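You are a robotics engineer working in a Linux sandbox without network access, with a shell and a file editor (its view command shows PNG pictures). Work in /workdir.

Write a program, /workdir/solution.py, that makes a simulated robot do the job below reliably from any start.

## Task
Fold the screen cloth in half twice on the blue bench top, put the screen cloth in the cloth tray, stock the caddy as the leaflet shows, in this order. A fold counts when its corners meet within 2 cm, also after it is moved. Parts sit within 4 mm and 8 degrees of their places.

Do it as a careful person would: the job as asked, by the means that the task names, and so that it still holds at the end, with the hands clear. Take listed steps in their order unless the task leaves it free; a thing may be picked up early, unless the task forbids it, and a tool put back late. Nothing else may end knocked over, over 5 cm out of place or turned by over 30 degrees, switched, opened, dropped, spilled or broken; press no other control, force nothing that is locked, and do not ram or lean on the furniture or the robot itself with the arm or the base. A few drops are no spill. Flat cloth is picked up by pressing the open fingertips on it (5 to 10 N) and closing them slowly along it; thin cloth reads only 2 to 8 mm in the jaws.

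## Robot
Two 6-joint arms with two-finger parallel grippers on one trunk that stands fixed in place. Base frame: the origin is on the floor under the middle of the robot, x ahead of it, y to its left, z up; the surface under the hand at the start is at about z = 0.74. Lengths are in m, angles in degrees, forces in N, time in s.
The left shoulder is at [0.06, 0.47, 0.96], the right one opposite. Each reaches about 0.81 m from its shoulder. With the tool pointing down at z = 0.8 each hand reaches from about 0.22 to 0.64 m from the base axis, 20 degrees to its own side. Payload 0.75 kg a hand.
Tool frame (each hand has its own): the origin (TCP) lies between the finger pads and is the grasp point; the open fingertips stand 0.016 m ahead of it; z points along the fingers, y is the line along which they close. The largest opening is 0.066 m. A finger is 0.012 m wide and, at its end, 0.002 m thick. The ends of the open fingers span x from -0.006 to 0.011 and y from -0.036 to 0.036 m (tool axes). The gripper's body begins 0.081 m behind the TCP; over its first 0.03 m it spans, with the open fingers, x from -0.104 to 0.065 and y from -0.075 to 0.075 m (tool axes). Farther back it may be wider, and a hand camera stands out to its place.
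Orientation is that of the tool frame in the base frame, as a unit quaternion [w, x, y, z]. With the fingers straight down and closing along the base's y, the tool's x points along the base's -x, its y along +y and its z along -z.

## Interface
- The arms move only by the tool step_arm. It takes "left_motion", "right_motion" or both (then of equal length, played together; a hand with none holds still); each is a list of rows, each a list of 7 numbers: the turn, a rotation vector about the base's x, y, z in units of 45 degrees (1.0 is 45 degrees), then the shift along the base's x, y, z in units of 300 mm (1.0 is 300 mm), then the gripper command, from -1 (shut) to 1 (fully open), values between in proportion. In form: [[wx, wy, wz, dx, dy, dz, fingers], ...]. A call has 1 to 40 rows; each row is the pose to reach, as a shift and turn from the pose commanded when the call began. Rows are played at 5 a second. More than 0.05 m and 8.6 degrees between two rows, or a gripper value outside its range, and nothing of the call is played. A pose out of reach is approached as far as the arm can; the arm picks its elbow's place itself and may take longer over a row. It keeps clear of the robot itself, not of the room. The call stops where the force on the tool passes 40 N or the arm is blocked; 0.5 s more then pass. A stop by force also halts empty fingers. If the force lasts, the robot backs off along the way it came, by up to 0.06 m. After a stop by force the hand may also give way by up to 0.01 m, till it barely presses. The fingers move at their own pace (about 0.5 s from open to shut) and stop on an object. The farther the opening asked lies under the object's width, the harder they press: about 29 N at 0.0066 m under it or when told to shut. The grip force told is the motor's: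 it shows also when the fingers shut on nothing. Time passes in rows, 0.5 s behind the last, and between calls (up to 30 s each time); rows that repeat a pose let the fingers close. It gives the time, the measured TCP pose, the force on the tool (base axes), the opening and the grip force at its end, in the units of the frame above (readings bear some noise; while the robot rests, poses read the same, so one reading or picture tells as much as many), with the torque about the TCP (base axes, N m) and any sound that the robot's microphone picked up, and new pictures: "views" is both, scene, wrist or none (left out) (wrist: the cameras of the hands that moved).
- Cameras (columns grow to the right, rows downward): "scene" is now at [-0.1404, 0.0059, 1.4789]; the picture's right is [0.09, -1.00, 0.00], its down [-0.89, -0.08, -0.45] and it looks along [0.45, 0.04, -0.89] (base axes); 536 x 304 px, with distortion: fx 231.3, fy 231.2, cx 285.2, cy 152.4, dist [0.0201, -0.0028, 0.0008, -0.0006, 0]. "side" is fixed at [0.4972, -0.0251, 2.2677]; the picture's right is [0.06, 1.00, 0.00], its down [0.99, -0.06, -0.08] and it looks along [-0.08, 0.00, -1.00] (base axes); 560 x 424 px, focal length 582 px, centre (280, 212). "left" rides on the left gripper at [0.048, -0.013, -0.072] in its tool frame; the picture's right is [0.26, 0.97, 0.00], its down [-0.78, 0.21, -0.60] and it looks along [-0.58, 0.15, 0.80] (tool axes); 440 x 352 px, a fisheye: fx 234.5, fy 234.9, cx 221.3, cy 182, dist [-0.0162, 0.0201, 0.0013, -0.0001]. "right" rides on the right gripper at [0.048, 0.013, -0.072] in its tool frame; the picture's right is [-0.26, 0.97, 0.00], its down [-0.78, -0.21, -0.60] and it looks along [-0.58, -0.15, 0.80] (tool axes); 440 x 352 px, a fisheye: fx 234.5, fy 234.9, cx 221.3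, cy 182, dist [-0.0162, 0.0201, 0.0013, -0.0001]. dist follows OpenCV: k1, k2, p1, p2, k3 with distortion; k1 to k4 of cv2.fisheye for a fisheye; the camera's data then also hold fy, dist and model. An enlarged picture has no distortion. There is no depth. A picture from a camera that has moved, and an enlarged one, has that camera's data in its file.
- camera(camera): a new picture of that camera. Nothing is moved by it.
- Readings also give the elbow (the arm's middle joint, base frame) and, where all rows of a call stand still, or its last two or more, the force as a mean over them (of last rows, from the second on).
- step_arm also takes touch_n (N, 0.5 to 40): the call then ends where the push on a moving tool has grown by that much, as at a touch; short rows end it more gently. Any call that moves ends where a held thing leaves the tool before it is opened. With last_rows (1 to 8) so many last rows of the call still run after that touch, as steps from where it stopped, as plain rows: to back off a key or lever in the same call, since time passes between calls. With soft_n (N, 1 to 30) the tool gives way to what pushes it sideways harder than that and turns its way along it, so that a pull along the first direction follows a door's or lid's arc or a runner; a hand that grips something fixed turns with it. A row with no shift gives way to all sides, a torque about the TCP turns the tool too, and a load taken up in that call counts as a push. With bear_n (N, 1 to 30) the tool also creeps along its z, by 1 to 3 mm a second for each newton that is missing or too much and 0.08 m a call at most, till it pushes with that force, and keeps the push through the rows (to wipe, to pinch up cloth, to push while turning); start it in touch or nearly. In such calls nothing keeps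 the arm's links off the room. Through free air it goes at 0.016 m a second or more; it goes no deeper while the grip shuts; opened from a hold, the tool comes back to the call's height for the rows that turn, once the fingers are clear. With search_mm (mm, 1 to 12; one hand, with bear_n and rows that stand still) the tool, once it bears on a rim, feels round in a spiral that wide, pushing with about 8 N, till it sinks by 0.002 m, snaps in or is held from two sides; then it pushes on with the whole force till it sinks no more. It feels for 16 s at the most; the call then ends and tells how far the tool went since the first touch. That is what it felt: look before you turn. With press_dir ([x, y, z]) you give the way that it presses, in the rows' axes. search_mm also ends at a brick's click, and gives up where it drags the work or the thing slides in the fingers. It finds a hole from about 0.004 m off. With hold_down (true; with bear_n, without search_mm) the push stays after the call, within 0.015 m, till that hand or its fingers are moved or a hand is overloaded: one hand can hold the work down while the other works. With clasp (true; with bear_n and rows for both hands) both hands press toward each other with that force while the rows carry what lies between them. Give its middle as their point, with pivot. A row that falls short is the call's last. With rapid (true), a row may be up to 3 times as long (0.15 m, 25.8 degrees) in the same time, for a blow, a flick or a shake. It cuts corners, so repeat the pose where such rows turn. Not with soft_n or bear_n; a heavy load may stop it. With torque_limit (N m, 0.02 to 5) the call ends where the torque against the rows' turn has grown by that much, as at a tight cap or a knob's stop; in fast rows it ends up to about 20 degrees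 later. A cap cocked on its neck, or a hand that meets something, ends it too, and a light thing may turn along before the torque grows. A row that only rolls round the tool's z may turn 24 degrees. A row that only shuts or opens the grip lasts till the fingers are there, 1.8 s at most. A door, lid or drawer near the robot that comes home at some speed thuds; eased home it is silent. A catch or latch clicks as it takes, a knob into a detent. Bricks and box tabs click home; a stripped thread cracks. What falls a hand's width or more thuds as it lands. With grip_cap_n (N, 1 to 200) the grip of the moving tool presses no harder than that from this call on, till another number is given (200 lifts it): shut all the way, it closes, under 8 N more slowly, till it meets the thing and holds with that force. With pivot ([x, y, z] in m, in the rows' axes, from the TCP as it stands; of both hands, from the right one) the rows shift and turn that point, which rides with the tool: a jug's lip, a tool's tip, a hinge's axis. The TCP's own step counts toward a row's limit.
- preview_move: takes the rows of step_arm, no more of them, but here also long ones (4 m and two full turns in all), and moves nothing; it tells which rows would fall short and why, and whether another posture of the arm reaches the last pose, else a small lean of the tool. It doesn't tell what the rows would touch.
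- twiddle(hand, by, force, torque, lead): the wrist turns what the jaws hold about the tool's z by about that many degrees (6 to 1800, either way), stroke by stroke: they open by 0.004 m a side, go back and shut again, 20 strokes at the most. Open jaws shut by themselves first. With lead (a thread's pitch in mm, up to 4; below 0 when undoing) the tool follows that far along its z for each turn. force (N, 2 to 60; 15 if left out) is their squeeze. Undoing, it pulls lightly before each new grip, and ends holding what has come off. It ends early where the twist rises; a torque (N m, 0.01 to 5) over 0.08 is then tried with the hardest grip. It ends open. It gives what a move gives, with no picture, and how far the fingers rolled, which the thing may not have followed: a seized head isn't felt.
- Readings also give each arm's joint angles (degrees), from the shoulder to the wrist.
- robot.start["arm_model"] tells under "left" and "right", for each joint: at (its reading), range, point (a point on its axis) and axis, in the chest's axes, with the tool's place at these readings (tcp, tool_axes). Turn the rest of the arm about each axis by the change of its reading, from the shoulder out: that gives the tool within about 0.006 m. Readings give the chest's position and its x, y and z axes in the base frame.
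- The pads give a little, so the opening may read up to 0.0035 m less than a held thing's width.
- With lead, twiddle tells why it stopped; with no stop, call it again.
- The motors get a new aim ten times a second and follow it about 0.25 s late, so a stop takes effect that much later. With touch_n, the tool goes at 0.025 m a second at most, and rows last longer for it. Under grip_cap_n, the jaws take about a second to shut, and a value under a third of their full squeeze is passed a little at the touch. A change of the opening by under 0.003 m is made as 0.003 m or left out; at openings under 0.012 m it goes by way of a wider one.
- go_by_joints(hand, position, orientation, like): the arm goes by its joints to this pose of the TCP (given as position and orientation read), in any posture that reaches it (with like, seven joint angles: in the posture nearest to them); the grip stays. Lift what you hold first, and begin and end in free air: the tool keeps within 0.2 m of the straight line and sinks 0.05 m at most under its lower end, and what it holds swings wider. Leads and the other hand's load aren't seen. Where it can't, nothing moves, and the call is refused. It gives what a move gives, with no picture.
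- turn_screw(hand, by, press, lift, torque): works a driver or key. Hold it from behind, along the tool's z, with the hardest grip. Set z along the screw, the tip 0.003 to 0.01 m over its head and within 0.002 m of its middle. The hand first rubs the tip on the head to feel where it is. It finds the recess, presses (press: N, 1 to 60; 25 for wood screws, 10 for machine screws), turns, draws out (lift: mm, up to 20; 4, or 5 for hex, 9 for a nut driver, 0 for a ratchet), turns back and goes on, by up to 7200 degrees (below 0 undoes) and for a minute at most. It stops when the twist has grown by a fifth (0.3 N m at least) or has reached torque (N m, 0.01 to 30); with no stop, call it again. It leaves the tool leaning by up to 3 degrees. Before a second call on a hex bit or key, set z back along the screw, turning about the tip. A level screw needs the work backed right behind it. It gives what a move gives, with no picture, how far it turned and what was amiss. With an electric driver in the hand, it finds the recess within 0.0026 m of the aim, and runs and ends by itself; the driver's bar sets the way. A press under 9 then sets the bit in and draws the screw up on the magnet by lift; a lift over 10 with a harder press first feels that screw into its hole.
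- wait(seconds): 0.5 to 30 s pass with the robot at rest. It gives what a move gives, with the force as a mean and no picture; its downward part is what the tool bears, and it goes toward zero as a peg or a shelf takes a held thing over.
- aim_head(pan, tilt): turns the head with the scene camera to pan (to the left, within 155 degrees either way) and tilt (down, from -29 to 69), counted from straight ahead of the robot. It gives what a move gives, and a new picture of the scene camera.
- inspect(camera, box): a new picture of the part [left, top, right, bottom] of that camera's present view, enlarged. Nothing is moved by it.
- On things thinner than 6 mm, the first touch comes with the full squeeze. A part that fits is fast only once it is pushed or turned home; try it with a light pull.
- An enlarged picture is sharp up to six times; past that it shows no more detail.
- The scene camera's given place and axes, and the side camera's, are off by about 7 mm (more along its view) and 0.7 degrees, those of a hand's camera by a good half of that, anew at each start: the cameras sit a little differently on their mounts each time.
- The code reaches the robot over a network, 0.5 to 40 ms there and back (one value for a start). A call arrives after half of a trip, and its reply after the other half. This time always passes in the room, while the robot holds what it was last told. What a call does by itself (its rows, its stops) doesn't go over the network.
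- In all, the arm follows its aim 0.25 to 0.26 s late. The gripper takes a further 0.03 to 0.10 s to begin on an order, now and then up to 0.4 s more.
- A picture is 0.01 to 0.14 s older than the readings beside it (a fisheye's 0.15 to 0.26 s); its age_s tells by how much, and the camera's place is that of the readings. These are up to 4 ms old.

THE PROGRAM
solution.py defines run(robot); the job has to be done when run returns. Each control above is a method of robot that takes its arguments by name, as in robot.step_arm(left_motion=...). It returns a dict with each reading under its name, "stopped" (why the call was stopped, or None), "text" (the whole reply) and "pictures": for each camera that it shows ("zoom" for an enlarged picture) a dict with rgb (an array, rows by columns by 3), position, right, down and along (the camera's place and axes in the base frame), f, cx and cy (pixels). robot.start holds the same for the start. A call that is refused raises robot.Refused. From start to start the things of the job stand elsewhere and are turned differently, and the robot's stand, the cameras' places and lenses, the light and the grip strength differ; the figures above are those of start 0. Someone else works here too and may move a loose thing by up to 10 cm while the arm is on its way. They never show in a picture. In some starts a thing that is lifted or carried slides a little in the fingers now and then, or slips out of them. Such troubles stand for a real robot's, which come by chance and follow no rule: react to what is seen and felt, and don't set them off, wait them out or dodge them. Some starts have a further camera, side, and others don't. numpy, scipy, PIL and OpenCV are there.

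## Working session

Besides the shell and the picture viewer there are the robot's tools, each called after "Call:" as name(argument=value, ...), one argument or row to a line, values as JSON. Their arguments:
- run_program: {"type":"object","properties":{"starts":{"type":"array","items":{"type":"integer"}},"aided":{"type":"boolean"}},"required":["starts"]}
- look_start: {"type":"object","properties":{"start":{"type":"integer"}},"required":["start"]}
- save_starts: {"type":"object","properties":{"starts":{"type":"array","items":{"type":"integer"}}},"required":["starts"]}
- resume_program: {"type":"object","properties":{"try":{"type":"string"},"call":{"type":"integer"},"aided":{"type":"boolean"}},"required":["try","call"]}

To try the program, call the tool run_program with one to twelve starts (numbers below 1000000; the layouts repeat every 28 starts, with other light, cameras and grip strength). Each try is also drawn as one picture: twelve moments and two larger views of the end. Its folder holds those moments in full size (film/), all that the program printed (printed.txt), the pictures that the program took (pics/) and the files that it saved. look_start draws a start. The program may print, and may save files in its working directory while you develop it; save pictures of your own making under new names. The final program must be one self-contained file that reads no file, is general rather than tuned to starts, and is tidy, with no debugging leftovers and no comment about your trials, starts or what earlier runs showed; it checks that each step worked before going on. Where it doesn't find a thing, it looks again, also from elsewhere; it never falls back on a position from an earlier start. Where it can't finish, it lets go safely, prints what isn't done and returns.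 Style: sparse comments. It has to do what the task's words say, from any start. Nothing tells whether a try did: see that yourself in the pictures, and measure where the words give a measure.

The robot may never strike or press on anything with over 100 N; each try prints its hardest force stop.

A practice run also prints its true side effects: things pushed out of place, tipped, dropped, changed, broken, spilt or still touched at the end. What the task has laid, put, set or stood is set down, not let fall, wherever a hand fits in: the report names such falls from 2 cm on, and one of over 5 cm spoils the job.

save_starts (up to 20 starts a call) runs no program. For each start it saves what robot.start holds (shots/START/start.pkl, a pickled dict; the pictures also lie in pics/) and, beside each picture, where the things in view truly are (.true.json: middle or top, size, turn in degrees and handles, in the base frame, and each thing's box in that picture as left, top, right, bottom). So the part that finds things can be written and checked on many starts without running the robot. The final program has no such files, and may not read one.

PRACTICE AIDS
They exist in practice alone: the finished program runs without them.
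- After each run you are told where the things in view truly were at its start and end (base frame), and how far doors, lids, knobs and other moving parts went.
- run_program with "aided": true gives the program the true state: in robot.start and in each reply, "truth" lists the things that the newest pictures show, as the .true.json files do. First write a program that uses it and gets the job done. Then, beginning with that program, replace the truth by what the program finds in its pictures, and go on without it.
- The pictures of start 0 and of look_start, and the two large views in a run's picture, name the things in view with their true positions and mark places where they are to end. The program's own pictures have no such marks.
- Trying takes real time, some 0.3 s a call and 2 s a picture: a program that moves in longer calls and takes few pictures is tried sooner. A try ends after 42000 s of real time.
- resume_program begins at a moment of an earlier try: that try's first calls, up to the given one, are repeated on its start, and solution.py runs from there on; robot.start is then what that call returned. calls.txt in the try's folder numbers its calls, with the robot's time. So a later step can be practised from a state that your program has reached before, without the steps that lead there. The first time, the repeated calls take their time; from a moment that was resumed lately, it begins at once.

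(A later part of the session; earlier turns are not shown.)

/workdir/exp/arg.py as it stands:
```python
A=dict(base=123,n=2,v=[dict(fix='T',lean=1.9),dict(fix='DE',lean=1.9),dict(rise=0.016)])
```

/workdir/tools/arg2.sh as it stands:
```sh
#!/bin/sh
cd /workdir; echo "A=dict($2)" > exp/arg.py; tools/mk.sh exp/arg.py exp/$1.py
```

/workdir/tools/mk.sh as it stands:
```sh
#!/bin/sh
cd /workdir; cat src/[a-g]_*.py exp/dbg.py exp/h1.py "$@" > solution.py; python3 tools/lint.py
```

```bash
cd /workdir && cat src/d_bench.py src/e_parts.py; ls old; grep -n -B3 -A28 "def take_open_corner\|def straddle" old/src_074/f_cloth.py | head -150
```

```text
PARK = {"left": np.array([0.35, 0.52, 1.04, 0, 0, 0]), "right": np.array([0.32, -0.6, 1.04, 0, 0, 0])}
LOOKOUTS = np.array([[0.27, -0.3, 1.0, 0, -5, 0], [0.33, -0.52, 1.0, 60, 0, 0], [0.36, -0.1, 1.0, -70, 0, 0]])
RIGHT_SIDE = np.array([[0.17, -0.66], [0.74, 0.14]])
LEFT_SIDE = np.array([[0.17, 0.05], [0.72, 0.74]])
TRAY_SIDE, TRAY_TOP = 0.22, BENCH + 0.025


class Frame:
    """Plane axes: u at an angle from the base's x, v to its left."""

    def __init__(self, origin, angle):
        self.origin, self.angle = np.array(origin[:2], float), angle
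        self.u = toward(angle)
        self.v = left_of(self.u)

    def xy(self, s, t=0.0):
        return self.origin + np.multiply.outer(s, self.u) + np.multiply.outer(t, self.v)

    def local(self, xy):
        return spun(np.asarray(xy)[..., :2] - self.origin, -self.angle)


def between(a, b, share):
    return Frame(a.origin + (b.origin - a.origin) * share, a.angle + (b.angle - a.angle) * share)


def area(low, high, z=BENCH):
    return block([*low, z], [*high, z], 9)


def around(xy, half):
    return area(xy - half, xy + half)


def go(rig, paths, gaps=None, **options):
    if not rig.move(paths, gaps, **options):
        raise Failed("an arm was held up on its way")


def park(rig, *hands):
    paths = {}
    for hand in hands:
        pose = rig.pose(hand)
        paths[hand] = [raised(pose, max(0, BENCH + 0.21 - pose[2])), PARK[hand]]
    go(rig, paths, pace=0.04)


def find_tray(view, step=0.002):
    pale = sum(likeness(view, shade) for shade in ("white", "grey")) + yellow(view.rgb)
    plan, xy = plan_view(pale.astype(np.float32), view, *LEFT_SIDE, TRAY_TOP - 0.008, step)
    for outline in cv2.findContours(grown(grown(plan > 0.3, 2), -2).astype(np.uint8), cv2.RETR_EXTERNAL, cv2.CHAIN_APPROX_SIMPLE)[0]:
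        middle, sides, angle = cv2.minAreaRect(outline)
        if (np.abs(np.array(sides) * step - TRAY_SIDE - 0.012) < 0.022).all() and cv2.contourArea(outline) > 0.88 * np.prod(sides):
            return Frame(LEFT_SIDE[0] + np.array(middle[::-1]) * step, (45 - angle) % 90 - 45)
    return None


def find_edge(view):
    """From which x on the bench top is seen."""
    plan, xy = plan_view(likeness(view, "bench"), view, (0.17, LEFT_SIDE[0, 1]), (0.4, 0.55), BENCH, 0.002)
    return xy[((plan > 0.2).mean(1) > 0.3).argmax(), 0, 0]


def caddy_at(place):
    return Solid(place[:2], CADDY_TOP, (0.24, 0.125), angle=place[2])


class Backdrop:
    """The large things at the back of the bench, which lean away from their outline in a scene picture."""

    def __init__(self, view):
        free = likeness(view, "bench") + yellow(view.rgb)
        plan, xy = plan_view(free.astype(np.float32), view, (0.56, -0.2), (0.8, 0.2), BENCH, 0.004)
        self.outline = cKDTree(np.vstack([xy[grown(grown(plan < 0.1, -8), 8)], [9, 9]]))

    def distance(self, points):
        return self.outline.query(points[..., :2], distance_upper_bound=0.1)[0] + 0.5 * (points[..., 2] - BENCH) - 0.006


class Bench:
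    """Where the things were last seen; parts holds the feet of those that stand on the bench."""

    def __init__(self, rig):
        self.rig, self.parts, self.seated, self.caddy, self.tray, self.edge = rig, {}, [], None, None, None

    def hole(self, part):
        return at(self.caddy[:2] + spun(part.hole, self.caddy[2]), HOLE_FLOOR)

    def solids(self, but=()):
        tray = Solid(self.tray.origin, TRAY_TOP, (TRAY_SIDE, TRAY_SIDE), angle=self.tray.angle)
        feet = [(part, foot) for part, foot in self.parts.items() if part not in but] + [(part, self.hole(part)) for part in self.seated]
        return [TRUNK, caddy_at(self.caddy), tray] + [solid for part, foot in feet for solid in part.solids(foot)]

    def see_tray(self):
        for pan in (0, 25):
            self.rig.aim_head(pan, 50)
            view = self.rig.zoom(area(*LEFT_SIDE))
            self.tray, self.edge = find_tray(view), find_edge(view)
            note("tray", self, view)
            if self.tray is not None:
                return self.rig.aim_head(0, 50)
        raise Failed("the cloth tray is not to be seen")

    def survey(self, held=None):
        """Finds the caddy and the standing parts, from more sides as long as one is missing."""
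        park(self.rig, "right")
        self.rig.aim_head(0, 50)
        views, wanted = [self.rig.zoom(area(*RIGHT_SIDE, BENCH + 0.04))], [part for part in PARTS if part not in self.seated + [held]]
        for pose in LOOKOUTS:
            go(self.rig, {"right": pose}, rest=2, pace=0.04)
            views.append(self.rig.wrist("right"))
            self.caddy, sure = find_caddy(views, *RIGHT_SIDE)
            found = {part: find_standing(part, views, *RIGHT_SIDE, self.solids(PARTS)) for part in wanted}
            self.parts = {part: foot for part, (foot, evidence) in found.items() if evidence > 0.4}
            note("parts", self, sure, found, views)
            if sure > 0.1 - 0.008 * len(self.seated) and len(self.parts) == len(wanted):
                return

    def is_disturbed(self, view):
        """Whether a hand camera sees a standing part away from its place."""
        found = [(find_standing(part, [view], foot[:2] - 0.11, foot[:2] + 0.11, self.solids([part])), foot) for part, foot in self.parts.items()]
        note("others", " ".join("%.2f/%.0f" % (sure, 1000 * norm(now - foot)) for (now, sure), foot in found))
        return any(sure > 0.6 and norm(now - foot) > 0.03 for (now, sure), foot in found)


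def see_cloth(rig):
    """An enlarged picture of the cloth."""
    for pan in (0, 20, -20):
        rig.aim_head(pan, 50)
        whole = rig.scene()
        plan, xy = plan_view(yellow(whole.rgb).astype(np.float32), whole, (0.17, -0.4), (0.8, 0.5), BENCH, 0.005)
        points = xy[largest(plan > 0.5)]
        if len(points) > 400:
            return rig.zoom(area(points.min(0) - 0.04, points.max(0) + 0.04))
    raise Failed("the screen cloth is not to be seen")


def corners_in(rig, view):
    """The spread cloth's corners: far left, near left, near right, far right."""
    corners = quad_corners(*rim_on_bench(rig.calibration.place(view), *cloth_rim(view)))
    if corners is None:
        raise Failed("the screen cloth does not lie spread out")
    return corners


def has_moved(rig, before, now):
    """Whether the cloth's rim, as far as it is seen now, has left its place."""
    (known, known_normals), (points, normals) = (rim_on_bench(rig.calibration.place(view), *cloth_rim(view)) for view in (before, now))
    return len(points) > 40 and np.mean(cKDTree(np.c_[known, 0.02 * known_normals]).query(np.c_[points, 0.02 * normals])[0] > 0.008) > 0.3


def calibrate(rig, hand, side):
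    """Ties a hand to the scene camera by looking at the cloth from four sides."""
    arm = rig.arms[hand]
    for _ in range(3):
        scene, views = see_cloth(rig), []
        middle = corners_in(rig, scene).mean(0)
        for back, aside, z, twist, tilt, roll in ((0.01, 0.19, 0.92, -10, 0, 0), (0.12, 0.16, 0.99, -25, 10, 8),
                                                  (0.13, 0.1, 0.91, 30, 0, -8), (0.19, -0.04, 0.96, -15, 12, 0)):
            out = np.array([max(0.27, middle[0] - back), middle[1] + side * aside]) - arm.shoulder[:2]
            xy = arm.shoulder[:2] + unit(out) * min(norm(out), 0.55)
            go(rig, {hand: np.r_[xy, z, bearing(middle - xy) + side * twist, tilt, side * roll]}, rest=2, pace=0.04)
            views.append(rig.wrist(hand))
        park(rig, hand)
        tips = find_tips(views)
        if tips is not None and not has_moved(rig, scene, rig.zoom(around(middle, 0.25))):
            rig.calibration.add_tips(views[-1], *tips)
            if sum(match_rim(rig, view, scene) for view in views) >= 3:
                return
    raise Failed(f"the {hand} hand's camera does not agree with the head's")


TRAVEL = BENCH + 0.148
GRIP = 20
TILTS, HEADINGS = np.meshgrid(np.arange(-15, 46, 5.0), np.arange(-160, 161, 10.0), indexing="ij")


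def holding(part, foot, heading, tilt):
    return np.r_[foot + UP * part.hold - axes([0, 0, 0, heading, tilt, 0])[:, 0] * PAD_X, heading, tilt, 0]


def postures(bench, part, foot, play):
    """For each tilt, the best pose for holding a standing part, and its merit: its clearance, less tolls."""
    arm = bench.rig.arms["right"]
    angles = np.c_[arm.outward(foot) + HEADINGS.ravel(), -TILTS.ravel()]
    R = Rotation.from_euler("ZY", angles, degrees=True).as_matrix() * [-1, 1, -1]
    tcp = foot + UP * part.hold - R[..., 0] * PAD_X
    points = tcp[:, None] + hand_points("right", part.opening(play)) @ R.transpose(0, 2, 1)
    room = np.full(len(R), 0.012)
    for solid in bench.solids([part]) + [Solid((0, 0), BENCH, (9, 9)), Solid(arm.shoulder, 1.1, radius=0.1)]:
        if solid.distance(at(foot, BENCH)) < 0.16:
            room = np.minimum(room, solid.distance(points).min(1))
    toll = np.zeros(len(R))
    for lift in (0, 0.11):
        wrist = tcp + UP * lift - R[..., 2] * arm.hand_length - arm.shoulder
        out = unit(wrist[:, :2])
        droop = np.arctan2(wrist[:, 2], norm(wrist[:, :2])) - np.arccos(np.minimum(norm(wrist) / 0.605, 1))
        forward = (R[:, :2, 2] * out).sum(1)
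        straight, bent_up = forward * np.cos(droop) + R[:, 2, 2] * np.sin(droop), R[:, 2, 2] * np.cos(droop) - forward * np.sin(droop)
        toll = np.max([toll, norm(wrist) - Arm.REACH + 0.004, 0.17 - norm(wrist[:, :2]), 0.3 * (straight - 0.94), 0.1 * (bent_up + 0.1)], axis=0)
    merit = (room - 2 * toll).reshape(TILTS.shape) - 3e-6 * TILTS ** 2 - 1.2e-7 * HEADINGS ** 2
    return [holding(part, foot, arm.outward(foot) + HEADINGS[0, k], tilt) for k, tilt in zip(merit.argmax(1), TILTS[:, 0])], merit.max(1)


def travel(rig, goal, height, gaps=None):
    """Leads the right hand straight up to a height, and along it till it is over a pose."""
    go(rig, {"right": [raised(pose, max(0, height - pose[2])) for pose in (rig.pose("right"), goal)]}, gaps, rest=2)


def release(rig, gap):
    rig.grip({"right": gap}, rows=2, rest=1, grip_cap_n=200)
    pose = rig.pose("right")
    go(rig, {"right": raised(pose, max(0.005, TRAVEL - pose[2]))}, pace=0.015, rest=2)


def free_spot(bench, part, near, needed=None):
    """A place to stand a part, near a point and clear of the needed points."""
    spots = block([max(bench.edge + 0.04, 0.27), -0.56, BENCH], [0.58, -0.05, BENCH], 0.015)
    room = [solid.distance(spots) for solid in bench.solids([part])] + [np.full(len(spots), 0.07)]
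    if needed is not None:
        room.append(cKDTree(needed[needed[:, 2] < BENCH + part.height + 0.02, :2]).query(spots[:, :2])[0] - 0.01)
    return spots[(np.min(room, axis=0) - 0.03 * norm(spots - near)).argmax()]


class Errand:
    """Taking a part somewhere with the right hand; once it is held, foot and axis place it in the tool's frame."""

    def __init__(self, bench, part):
        self.rig, self.bench, self.part = bench.rig, bench, part
        self.foot = self.axis = self.row = None
        self.rows_tried, self.suspicious = [], True

    def holds(self):
        return self.foot is not None and self.rig.gap("right") > 0.6 * self.part.opening(0)

    def look(self):
        if not self.holds():
            raise Failed(f"the {self.part.name} slipped out of the hand")
        return self.rig.wrist("right")

    def pick(self, goal):
        rig, part = self.rig, self.part
        if part not in self.bench.parts:
            raise Failed(f"the {part.name} is not to be seen standing")
        near = self.bench.parts[part]
        (poses, here), (_, there) = postures(self.bench, part, near, 0.018), postures(self.bench, part, goal, 0.008)
        tried = sum(0.005 * (np.abs(np.arange(len(here)) - row) < 2) for row in self.rows_tried)
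        self.row = (np.minimum(here, there) + 0.3 * (here + there) - tried).argmax()
        self.rows_tried.append(self.row)
        pose = poses[self.row]
        note("---", part.name, pose[3:5], here[self.row] * 1000, there[self.row] * 1000)
        travel(rig, pose, TRAVEL, {"right": part.opening(0.018)})
        view = rig.wrist("right")
        starts = [find_standing(part, [view], near[:2] - 0.02, near[:2] + 0.02)[0], *near + at(block([-0.005] * 2 + [0], [0.005] * 2 + [0], 0.005), 0)]
        foot, share = max((fit_standing(part, view, start) for start in starts), key=lambda fit: fit[1])
        foot = at(foot, BENCH)
        note("stand", part, (foot - near) * 1000, share, part.evidence([view], foot))
        if share < 0.15 or part.evidence([view], foot) < 0.35:
            raise Failed(f"the {part.name} does not stay in its place")
        if self.suspicious and self.bench.is_disturbed(view):
            self.suspicious = False
            raise Failed(f"the things round the {part.name} do not stay in place")
        pose = holding(part, foot, *pose[3:5])
        go(rig, {"right": [raised(pose, TRAVEL - pose[2] - 0.008), pose]}, pace=0.014)
        foot, share = fit_standing(part, rig.wrist("right"), foot)
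        pose = holding(part, foot, *pose[3:5])
        note("down", part, (pose - rig.pose("right"))[:3] * 1000, share)
        if share < 0.2:
            raise Failed(f"the {part.name} is not between the fingers")
        if norm(pose[:3] - rig.pose("right")[:3]) > 0.002:
            go(rig, {"right": pose}, pace=0.004)
        pose = rig.pose("right")
        self.foot, self.axis = (foot - pose[:3]) @ axes(pose) * [1, 0, 1], unit(axes(pose)[2] * [1, 0, 1])
        rig.grip({"right": 0.0}, rows=3, rest=2, grip_cap_n=GRIP)
        note("gap", rig.gap("right") * 1000, rig.reading["right_grip_force"])
        del self.bench.parts[part]

    def seen(self, view, slide=0.0, swing=0.0, above=-1.0):
        """The held part's foot and axis by its edges, and the share of them found; the search may begin slid and swung."""
        p, R = view.tool
        axis = turn([0, np.radians(swing), 0]) @ self.axis
        foot = self.foot + self.axis * self.part.hold - axis * (self.part.hold + slide)
        foot, axis, share = fit_part(self.part, view, p + R @ foot, R @ axis, R.T * [[0.002], [0.001], [0.0015]],
                                     R.T[:2] * np.radians([[1.0], [2.0]]), (0.004, 0.002, 0.0012), above)
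        return (foot - p) @ R, axis @ R, share

    def has_slid(self, view):
        foot, _, share = self.seen(view, above=0.02)
        note("slid", self.part, (foot - self.foot) * 1000, share)
        return norm(foot - self.foot) > 0.003

    def bring(self, goal):
        """Carries the part over a point and sees how it sits in the hand; gives the pose to leave it in, and the picture."""
        poses, merits = postures(self.bench, self.part, goal, 0.008)
        if merits[self.row] < -0.006:
            raise Failed(f"there is no room to leave the {self.part.name}")
        travel(self.rig, poses[self.row], BENCH + 0.125 + self.part.hold)
        view = self.look()
        fits = [self.seen(view, slide, swing) for slide in (0, 0.005, 0.01) for swing in (0, -6, 6)]
        best = max(fits, key=lambda fit: fit[2] + 0.1 * (fit is fits[0]))
        note("held", self.part, (best[0] - self.foot) * 1000, np.degrees(view.tool[1] @ best[1])[:2], " ".join("%.0f" % (100 * f[2]) for f in fits))
        self.foot, self.axis, _ = best
        return poses[self.row], view

    def upright(self, foot, like):
        """The pose, near another, in which the held part stands upright on a point."""
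        R = axes(like)
        lean = np.cross(R @ self.axis, UP)
        R = turn(lean * np.clip(2 - np.radians(3) / (norm(lean) + 1e-9), 0, 1)) @ R
        return pose_of(foot - R @ self.foot, R)

    def see_hole(self, view, reaches):
        """The middle of the part's ring; None if the caddy is not in its place."""
        holes, shares = fit_caddy(view, self.bench.caddy, reaches)
        note("rings", shares * 100)
        if np.sort(shares)[-2] < 0.2 and shares[PARTS.index(self.part)] < 0.45:
            return None
        angle, shift = rigid_fit(np.array([part.hole for part in PARTS]), holes[:, :2])
        self.bench.caddy = np.r_[shift, angle]
        return holes[PARTS.index(self.part)]

    def enter(self, hole, like):
        """Lines the part up and dips it into its hole; gives the pose reached, or None if something was amiss."""
        rig = self.rig
        go(rig, {"right": [self.upright(hole + UP * height, like) for height in (max(0.03, rig.pose("right")[2] - like[2] - 0.045), 0.01)]}, pace=0.015)
        for height in (0.007, 0.006, None):
            view = self.look()
            hole = self.see_hole(view, (0.004, 0.002, 0.0015))
            if hole is None or self.has_slid(view):
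                return None
            off = view.tool[0] + view.tool[1] @ self.foot - hole
            note("over", self.part, off * 1000)
            if norm(off[:2]) < 0.001 or height is None:
                break
            go(rig, {"right": self.upright(hole + UP * height, like)}, pace=0.015)
        pose = self.upright(hole - UP * 0.006, like)
        arrived = rig.move({"right": pose}, pace=0.004) and rig.pose("right")[2] < pose[2] + 0.0025
        note("in", self.part, (rig.pose("right") - pose)[:3] * 1000, rig.reading["right_force"])
        return pose if arrived and not self.has_slid(self.look()) else None

    def insert(self):
        rig, bench, part = self.rig, self.bench, self.part
        self.pick(bench.hole(part))
        for _ in range(5):
            like, view = self.bring(bench.hole(part))
            hole = self.see_hole(view, (0.008, 0.004, 0.002, 0.0015))
            pose = None if hole is None else self.enter(hole, like)
            if hole is None:
                bench.survey(part)
            elif pose is not None:
                go(rig, {"right": raised(pose, -0.0165)}, pace=0.006)
                note("seat", part, (rig.pose("right") - raised(pose, -0.0165))[:3] * 1000, rig.reading["right_force"])
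                self.foot = None
                release(rig, part.opening(0.008))
                view = rig.wrist("right")
                self.see_hole(view, (0.004, 0.002, 0.0015))
                foot, _, share = fit_part(part, view, bench.hole(part), UP, np.diag([0.001, 0.001, 0.003]), [], (0.004, 0.002, 0.0015), 0.03)
                note("left", part, (foot - bench.hole(part)) * 1000, share, part.evidence([view], bench.hole(part)))
                return bench.seated.append(part)
        raise Failed(f"the {part.name} does not go into its hole")

    def set_down(self, spot):
        pose = self.upright(spot, self.bring(spot)[0])
        go(self.rig, {"right": [raised(pose, 0.03), raised(pose, 0.006)]}, pace=0.015)
        self.rig.press({"right": pose}, 3)
        self.foot, self.bench.parts[self.part] = None, spot
        release(self.rig, self.part.opening(0.012))

    def set_aside(self, needed):
        spot = free_spot(self.bench, self.part, self.bench.parts.get(self.part, PARK["right"][:3]), needed)
        self.pick(spot)
        self.set_down(spot)

    def persist(self, work, *details):
        """Does the work; where it goes wrong, the hand is freed and it begins again with a new look."""
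        for last in (False, False, False, True):
            try:
                return work(self, *details)
            except Failed as trouble:
                note("trouble", self.part, trouble)
                if self.holds():
                    self.set_down(free_spot(self.bench, self.part, self.rig.pose("right")[:3]))
                self.foot = None
                release(self.rig, self.part.opening(0.018))
                if last:
                    raise trouble
                self.bench.survey()
f_cloth_050.py
f_cloth_069.py
src_045
src_074
src_081
219-        rig.grip({"left": 0.0}, rest=2)
220-
221-
222:def straddle(rig, frame, posture, edge, t, out, gap, lean, force, outside=0.005):
223-    """Sets the left hand down with one finger on the cloth and the other just beyond its end, which faces out along u."""
224-    s = edge + out * (outside - gap / 2)
225-    for _ in range(3):
226-        touch_down(rig, {"left": posture(rig, frame, s, t, 0.002, out * lean)}, gap, force)
227-        rig.grip({"left": gap}, rest=1)
228-        pose = rig.pose("left")
229-        finger = max((frame.local(pose[:3] + axes(pose) @ [0.008, side * rig.gap("left") / 2, TIP]) for side in (-1, 1)), key=lambda at_: out * at_[0])
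230-        beyond = edge_near(rim_in(rig.wrist("left"), frame), finger, out * U, 0.02)
231-        note("land", (finger - [edge, t]) * 1000, beyond and beyond * 1000, (tip_of(pose)[2] - BENCH) * 1000, pose[5])
232-        if beyond is None or abs(beyond + outside) < 0.0055:
233-            break
234-        s += out * (beyond + outside)
235-        rig.move({"left": raised(pose, 0.025)}, pace=0.012)
236-
237-
238-def fold_strip(rig, frame):
239-    """Takes the strip's near end by both corners and lays it on the far end; gives the packet's open corner."""
240-    rim = rim_in(rig.zoom(around(frame.origin, 0.2)), frame)
241-    near, far = (corner_near(rim, [way * HALF, 0.07], way * U) for way in (-1, 1))
242-    note("cloth", frame, "f1", near, far, [edge_near(rim, [s, -0.075], -V, 0.03) for s in (-0.05, 0.11)])
243-    if near is None or far is None:
244-        raise Failed("the folded strip is not to be seen")
245-    gap, held = 0.044, frame.local(tip_of(rig.pose("right")))
246-    go(rig, {"left": open_corner(rig, frame, near[0] + 0.015, near[1] - 0.005, 0.05)}, {"left": gap}, rest=2)
247-    seen = corner_near(rim_in(rig.wrist("left"), frame), near, -U)
248-    near = near if seen is None else seen
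249-    note("near", near * 1000)
250-    t = near[1] - 0.024
```

```bash
cd /workdir && sed -n 205,275p old/src_074/f_cloth.py; grep -n -A22 "def press" old/src_074/b_rig.py; cat tools/ru.sh
```

```text
    together(rig, stations, pace=0.012)
    note("laid", [rig.gap(hand) for hand in HANDS])
    rig.grip({"left": 0.03}, rows=2, rest=1, grip_cap_n=200)
    rig.move({"left": raised(rig.pose("left"), 0.04), "right": closed_corner(rig, frame, -span / 2 - 0.004, t - 0.004, 0.013)}, pace=0.008)
    go(rig, {"left": [hanging(rig, frame, 0.12, 0.15, 0.2)["left"], open_corner(rig, frame, -0.07, 0.17, 0.16)]})


def close_by(rig, way, gap, shift, roll=0.0, lead=0.0, force=20):
    """Closes the left hand while it moves along way, so that its rear finger pushes the cloth's edge."""
    steps = []
    for part in np.r_[np.linspace(0.1, 1, 10), 1, 1]:
        tip = at(-left_of(way), 0) * roll * part
        steps.append([*tip, *(at(way * (shift * part + lead * min(1, 3 * part)), 0) + np.cross(np.radians(tip), TIP * UP)), gap * (1 - part)])
    if not rig.push({"left": steps}, grip_cap_n=force):
        rig.grip({"left": 0.0}, rest=2)


def straddle(rig, frame, posture, edge, t, out, gap, lean, force, outside=0.005):
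    """Sets the left hand down with one finger on the cloth and the other just beyond its end, which faces out along u."""
    s = edge + out * (outside - gap / 2)
    for _ in range(3):
        touch_down(rig, {"left": posture(rig, frame, s, t, 0.002, out * lean)}, gap, force)
        rig.grip({"left": gap}, rest=1)
        pose = rig.pose("left")
        finger = max((frame.local(pose[:3] + axes(pose) @ [0.008, side * rig.gap("left") / 2, TIP]) for side in (-1, 1)), key=lambda at_: out * at_[0])
        beyond = edge_near(rim_in(rig.wrist("left"), frame), finger, out * U, 0.02)
        note("land", (finger - [edge, t]) * 1000, beyond and beyond * 1000, (tip_of(pose)[2] - BENCH) * 1000, pose[5])
        if beyond is None or abs(beyond + outside) < 0.0055:
            break
        s += out * (beyond + outside)
        rig.move({"left": raised(pose, 0.025)}, pace=0.012)


def fold_strip(rig, frame):
    """Takes the strip's near end by both corners and lays it on the far end; gives the packet's open corner."""
    rim = rim_in(rig.zoom(around(frame.origin, 0.2)), frame)
    near, far = (corner_near(rim, [way * HALF, 0.07], way * U) for way in (-1, 1))
    note("cloth", frame, "f1", near, far, [edge_near(rim, [s, -0.075], -V, 0.03) for s in (-0.05, 0.11)])
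    if near is None or far is None:
        raise Failed("the folded strip is not to be seen")
    gap, held = 0.044, frame.local(tip_of(rig.pose("right")))
    go(rig, {"left": open_corner(rig, frame, near[0] + 0.015, near[1] - 0.005, 0.05)}, {"left": gap}, rest=2)
    seen = corner_near(rim_in(rig.wrist("left"), frame), near, -U)
    near = near if seen is None else seen
    note("near", near * 1000)
    t = near[1] - 0.024
    straddle(rig, frame, open_corner, near[0], t, -1, gap, 2.5, 6)
    close_by(rig, frame.u, gap, 0.019)
    ahead, back = frame.local(tip_of(rig.pose("left")))[0] - held[0], drawn_back(frame)

    def both(s, z, ahead, aside=0.0):
        return {"left": open_corner(rig, frame, s + ahead, t + aside, z), "right": closed_corner(rig, frame, s, held[1] + 0.004 + aside, z)}
    together(rig, [both(held[0] + 0.005, 0.03, ahead), both(held[0] - back + 0.02, 0.06, ahead + 0.004)], pace=0.01, rest=2)
    note("look", "left")
    note("cloth", frame, "take", rig.gap("left") * 1000, back * 1000)
    far[0] -= max(0, back - 0.012)
    aside = far[1] - near[1]
    together(rig, [both(far[0] - s, z, ahead, aside * share) for s, z, share in ((0.22, 0.08, 0.3), (0.16, 0.088, 0.6), (0.115, 0.072, 0.9))],
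             pace=0.012, rest=2)
    seen = corner_near(rim_in(rig.wrist("left"), frame), far, U)
    note("cloth", frame, "far", far, seen)
    far = far if seen is None else seen
    aside = far[1] - near[1] - 0.003
    end = far[0] - 0.0505 + 0.4 * aside
    together(rig, [both(end - s, z, 0.012, aside) for s, z in ((0.045, 0.062), (0.015, 0.034), (0, 0.015))], pace=0.012)
    rig.move({"left": both(end, 0.012, 0.015, aside)["left"]}, pace=0.004)
    for s, z, more, pace in ((0.008, 0.012, 0.022, 0.004), (0.03, 0.012, 0.02, 0.006), (0.034, 0.055, 0.02, 0.015)):
        together(rig, [both(end + s, z, more, aside)], {"left": 0.03, "right": 0.024}, pace=pace, grip_cap_n=200)
    go(rig, {"right": [closed_corner(rig, frame, end - 0.02, held[1] - 0.03, 0.13), PARK["right"]]})
    return far

261:    def press(self, goals, force):
262-        """Lowers hands that are on their way down till they bear on what lies under them; True if all do."""
263-        free = {hand: np.clip(self.reading[hand + "_force"][2], 2, 7) for hand in goals}
264-        for _ in range(12):
265-            steps = {}
266-            for hand, goal in goals.items():
267-                pose, load = self.pose(hand), self.reading[hand + "_force"][2] - free[hand]
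268-                if load < force - 1.5:
269-                    fall = max(0, pose[2] - goal[2]) * (load < 2) + (force - load) / STIFFNESS * 0.8
270-                    level = np.degrees(turn_of(axes(goal) @ axes(pose).T)) * [0.5, 0.5, 0]
271-                    steps[hand] = [*np.clip(level, -0.5, 0.5), 0, 0, -min(fall, 0.006), self.arms[hand].order]
272-            if not steps or not self.push(steps):
273-                return not steps
274-        return False
275-
276-    def grip(self, gaps, rows=1, rest=0, **options):
277-        steps = {hand: np.r_[np.linspace(self.arms[hand].order, gap, rows + 1)[1:], [gap] * rest] for hand, gap in gaps.items()}
278-        return self.send({hand: np.c_[np.zeros((len(step), 6)), step] for hand, step in steps.items()}, **options)
279-
280-
#!/bin/sh
for d in /workdir/runs/$1_*; do echo ${d##*start}; grep -E "^($2) " $d/log.txt | sed "s/'//g; s/  */ /g; s/, / /g; s/: /=/g; s/np.float64//g; s/\.\([] ]\)/\1/g" | cut -c1-${3:-170}; done
```

```bash
cd /workdir
tools/arg2.sh e55 "base=129,n=3,v=[dict(lean=3.1,force=6,outside=0.005,inset=0.024,lead=-0.001),dict(lean=3.1,force=6,outside=0.005,inset=0.014,lead=0.002),dict(lean=3.1,force=6,outside=0.005,inset=0.033,lead=0.002)]"; ls runs | tail -3
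```

```text
126_start343
127_start340
128_start343
```

Call:
resume_program(
  try="113_start340",
  call=87,
  aided=true,
)

```text
start 340: the program ran to its end; ended at 168 s after 12 calls; force stops 0; side effects: cs cloth is still touched; picture: runs/129_start340/film.png
truly, at the start (base frame, m): screen cloth middle [0.408, 0.162, 0.741], its own corners [[0.249, 0.301, 0.741], [0.268, 0.004, 0.741], [0.566, 0.028, 0.742], [0.545, 0.316, 0.741]], 100% lying open; blue bench top top [0.535, 0.125, 0.74], turned -90.0 degrees; cloth tray inside top [0.385, 0.46, 0.744], turned -90.0 degrees; cleaning caddy middle [0.465, -0.237, 0.754], turned -92.0 degrees; solvent bottle middle [0.212, -0.112, 0.793], turned -21.0 degrees; screen spray middle [0.48, -0.032, 0.794], turned -90.0 degrees; finger cot tube middle [0.293, -0.414, 0.775], turned 147.0 degrees; air blower middle [0.338, -0.203, 0.794], turned -84.0 degrees; swab tube middle [0.289, -0.329, 0.783], turned 60.0 degrees; lens brush middle [0.314, -0.14, 0.78], turned -93.0 degrees; inspection torch middle [0.256, -0.038, 0.782], turned 156.0 degrees; sticker tub middle [0.225, -0.371, 0.769], turned -43.0 degrees; cloth tray middle [0.385, 0.46, 0.752], turned -90.0 degrees
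truly, at the end (base frame, m): screen cloth middle [0.386, 0.086, 0.756], its own corners [[0.48, 0.215, 0.741], [0.255, 0.095, 0.803], [0.26, 0.093, 0.807], [0.492, 0.205, 0.742]], 47% lying open; blue bench top top [0.535, 0.125, 0.74], turned -90.0 degrees; cloth tray inside top [0.385, 0.46, 0.744], turned -90.0 degrees; cleaning caddy middle [0.465, -0.237, 0.754], turned -92.0 degrees; solvent bottle middle [0.212, -0.112, 0.793], turned -21.0 degrees; screen spray middle [0.574, -0.401, 0.794], turned -128.0 degrees; finger cot tube middle [0.293, -0.414, 0.775], turned 147.0 degrees; air blower middle [0.338, -0.203, 0.794], turned -84.0 degrees; swab tube middle [0.289, -0.329, 0.783], turned 60.0 degrees; lens brush middle [0.314, -0.14, 0.78], turned -93.0 degrees; inspection torch middle [0.256, -0.038, 0.782], turned 156.0 degrees; sticker tub middle [0.225, -0.371, 0.769], turned -43.0 degrees; leaflet middle [0.702, -0.089, 0.873], turned -78.0 degrees; cloth tray middle [0.385, 0.46, 0.752], turned -90.0 degrees
```

Call:
resume_program(
  try="113_start343",
  call=66,
  aided=true,
)

```text
start 343: the program ran to its end; ended at 123 s after 13 calls; force stops 0; side effects: cs cloth is still touched; picture: runs/130_start343/film.png
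truly, at the start (base frame, m): screen cloth middle [0.418, 0.014, 0.741], its own corners [[0.25, 0.142, 0.741], [0.289, -0.153, 0.741], [0.584, -0.109, 0.742], [0.545, 0.177, 0.741]], 100% lying open; blue bench top top [0.535, -0.025, 0.74], turned -90.0 degrees; cloth tray inside top [0.385, 0.31, 0.744], turned -90.0 degrees; cleaning caddy middle [0.491, -0.402, 0.754], turned -100.0 degrees; solvent bottle middle [0.251, -0.336, 0.793], turned -157.0 degrees; screen spray middle [0.341, -0.402, 0.794], turned 72.0 degrees; finger cot tube middle [0.331, -0.223, 0.775], turned -139.0 degrees; air blower middle [0.351, -0.326, 0.794], turned -103.0 degrees; swab tube middle [0.206, -0.4, 0.783], turned 161.0 degrees; lens brush middle [0.498, -0.223, 0.78], turned -71.0 degrees; inspection torch middle [0.243, -0.488, 0.782], turned -122.0 degrees; sticker tub middle [0.27, -0.187, 0.769], turned 3.0 degrees; cloth tray middle [0.385, 0.31, 0.752], turned -90.0 degrees; leaflet middle [0.755, -0.314, 0.873], turned -88.0 degrees
truly, at the end (base frame, m): screen cloth middle [0.358, 0.089, 0.758], its own corners [[0.502, 0.159, 0.741], [0.253, 0.156, 0.803], [0.255, 0.155, 0.795], [0.486, 0.14, 0.741]], 46% lying open; blue bench top top [0.535, -0.025, 0.74], turned -90.0 degrees; cloth tray inside top [0.385, 0.31, 0.744], turned -90.0 degrees; cleaning caddy middle [0.491, -0.402, 0.754], turned -100.0 degrees; solvent bottle middle [0.251, -0.336, 0.793], turned -157.0 degrees; screen spray middle [0.341, -0.402, 0.794], turned 72.0 degrees; finger cot tube middle [0.331, -0.223, 0.775], turned -139.0 degrees; air blower middle [0.351, -0.326, 0.794], turned -103.0 degrees; swab tube middle [0.206, -0.4, 0.783], turned 161.0 degrees; lens brush middle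 [0.498, -0.223, 0.78], turned -71.0 degrees; inspection torch middle [0.243, -0.488, 0.782], turned -122.0 degrees; sticker tub middle [0.27, -0.187, 0.769], turned 3.0 degrees; cloth tray middle [0.385, 0.31, 0.752], turned -90.0 degrees
```

Call:
resume_program(
  try="113_start339",
  call=63,
  aided=true,
)

```text
start 339: the program ran to its end; ended at 118 s after 12 calls; force stops 0; side effects: cs cloth is still touched; picture: runs/131_start339/film.png
truly, at the start (base frame, m): screen cloth middle [0.457, 0.018, 0.741], its own corners [[0.303, 0.163, 0.741], [0.311, -0.135, 0.741], [0.61, -0.122, 0.742], [0.6, 0.167, 0.741]], 100% lying open; blue bench top top [0.585, -0.025, 0.74], turned -90.0 degrees; cloth tray inside top [0.435, 0.31, 0.744], turned -90.0 degrees; cleaning caddy middle [0.546, -0.325, 0.754], turned -91.0 degrees; solvent bottle middle [0.39, -0.497, 0.793], turned -140.0 degrees; screen spray middle [0.364, -0.224, 0.794], turned -172.0 degrees; finger cot tube middle [0.261, -0.328, 0.775], turned -76.0 degrees; air blower middle [0.297, -0.207, 0.794], turned 120.0 degrees; swab tube middle [0.429, -0.283, 0.783], turned -7.0 degrees; lens brush middle [0.446, -0.42, 0.78], turned -14.0 degrees; inspection torch middle [0.323, -0.293, 0.782], turned -31.0 degrees; sticker tub middle [0.348, -0.408, 0.769], turned 25.0 degrees; cloth tray middle [0.435, 0.31, 0.752], turned -90.0 degrees
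truly, at the end (base frame, m): screen cloth middle [0.363, 0.08, 0.758], its own corners [[0.514, 0.141, 0.742], [0.249, 0.157, 0.801], [0.253, 0.156, 0.792], [0.513, 0.13, 0.741]], 47% lying open; blue bench top top [0.585, -0.025, 0.74], turned -90.0 degrees; cloth tray inside top [0.435, 0.31, 0.744], turned -90.0 degrees; cleaning caddy middle [0.546, -0.325, 0.754], turned -91.0 degrees; solvent bottle middle [0.39, -0.497, 0.793], turned -140.0 degrees; screen spray middle [0.364, -0.224, 0.794], turned -172.0 degrees; finger cot tube middle [0.261, -0.328, 0.775], turned -76.0 degrees; air blower middle [0.297, -0.207, 0.794], turned 120.0 degrees; swab tube middle [0.429, -0.283, 0.783], turned -7.0 degrees; lens brush middle [0.446, -0.42, 0.78], turned -14.0 degrees; inspection torch middle [0.323, -0.293, 0.782], turned -31.0 degrees; sticker tub middle [0.348, -0.408, 0.769], turned 25.0 degrees; cloth tray middle [0.435, 0.31, 0.752], turned -90.0 degrees
```

Call:
resume_program(
  try="113_start340",
  call=87,
  aided=true,
)

```text
start 340: the program ran to its end; ended at 168 s after 12 calls; force stops 0; side effects: cs cloth is still touched; picture: runs/132_start340/film.png
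truly, at the start (base frame, m): screen cloth middle [0.408, 0.162, 0.741], its own corners [[0.249, 0.301, 0.741], [0.268, 0.004, 0.741], [0.566, 0.028, 0.742], [0.545, 0.316, 0.741]], 100% lying open; blue bench top top [0.535, 0.125, 0.74], turned -90.0 degrees; cloth tray inside top [0.385, 0.46, 0.744], turned -90.0 degrees; cleaning caddy middle [0.465, -0.237, 0.754], turned -92.0 degrees; solvent bottle middle [0.212, -0.112, 0.793], turned -21.0 degrees; screen spray middle [0.48, -0.032, 0.794], turned -90.0 degrees; finger cot tube middle [0.293, -0.414, 0.775], turned 147.0 degrees; air blower middle [0.338, -0.203, 0.794], turned -84.0 degrees; swab tube middle [0.289, -0.329, 0.783], turned 60.0 degrees; lens brush middle [0.314, -0.14, 0.78], turned -93.0 degrees; inspection torch middle [0.256, -0.038, 0.782], turned 156.0 degrees; sticker tub middle [0.225, -0.371, 0.769], turned -43.0 degrees; cloth tray middle [0.385, 0.46, 0.752], turned -90.0 degrees
truly, at the end (base frame, m): screen cloth middle [0.387, 0.086, 0.757], its own corners [[0.485, 0.215, 0.743], [0.259, 0.097, 0.802], [0.259, 0.098, 0.8], [0.493, 0.205, 0.742]], 47% lying open; blue bench top top [0.535, 0.125, 0.74], turned -90.0 degrees; cloth tray inside top [0.385, 0.46, 0.744], turned -90.0 degrees; cleaning caddy middle [0.465, -0.237, 0.754], turned -92.0 degrees; solvent bottle middle [0.212, -0.112, 0.793], turned -21.0 degrees; screen spray middle [0.574, -0.401, 0.794], turned -128.0 degrees; finger cot tube middle [0.293, -0.414, 0.775], turned 147.0 degrees; air blower middle [0.338, -0.203, 0.794], turned -84.0 degrees; swab tube middle [0.289, -0.329, 0.783], turned 60.0 degrees; lens brush middle [0.314, -0.14, 0.78], turned -93.0 degrees; inspection torch middle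 [0.256, -0.038, 0.782], turned 156.0 degrees; sticker tub middle [0.225, -0.371, 0.769], turned -43.0 degrees; leaflet middle [0.702, -0.089, 0.873], turned -78.0 degrees; cloth tray middle [0.385, 0.46, 0.752], turned -90.0 degrees
```

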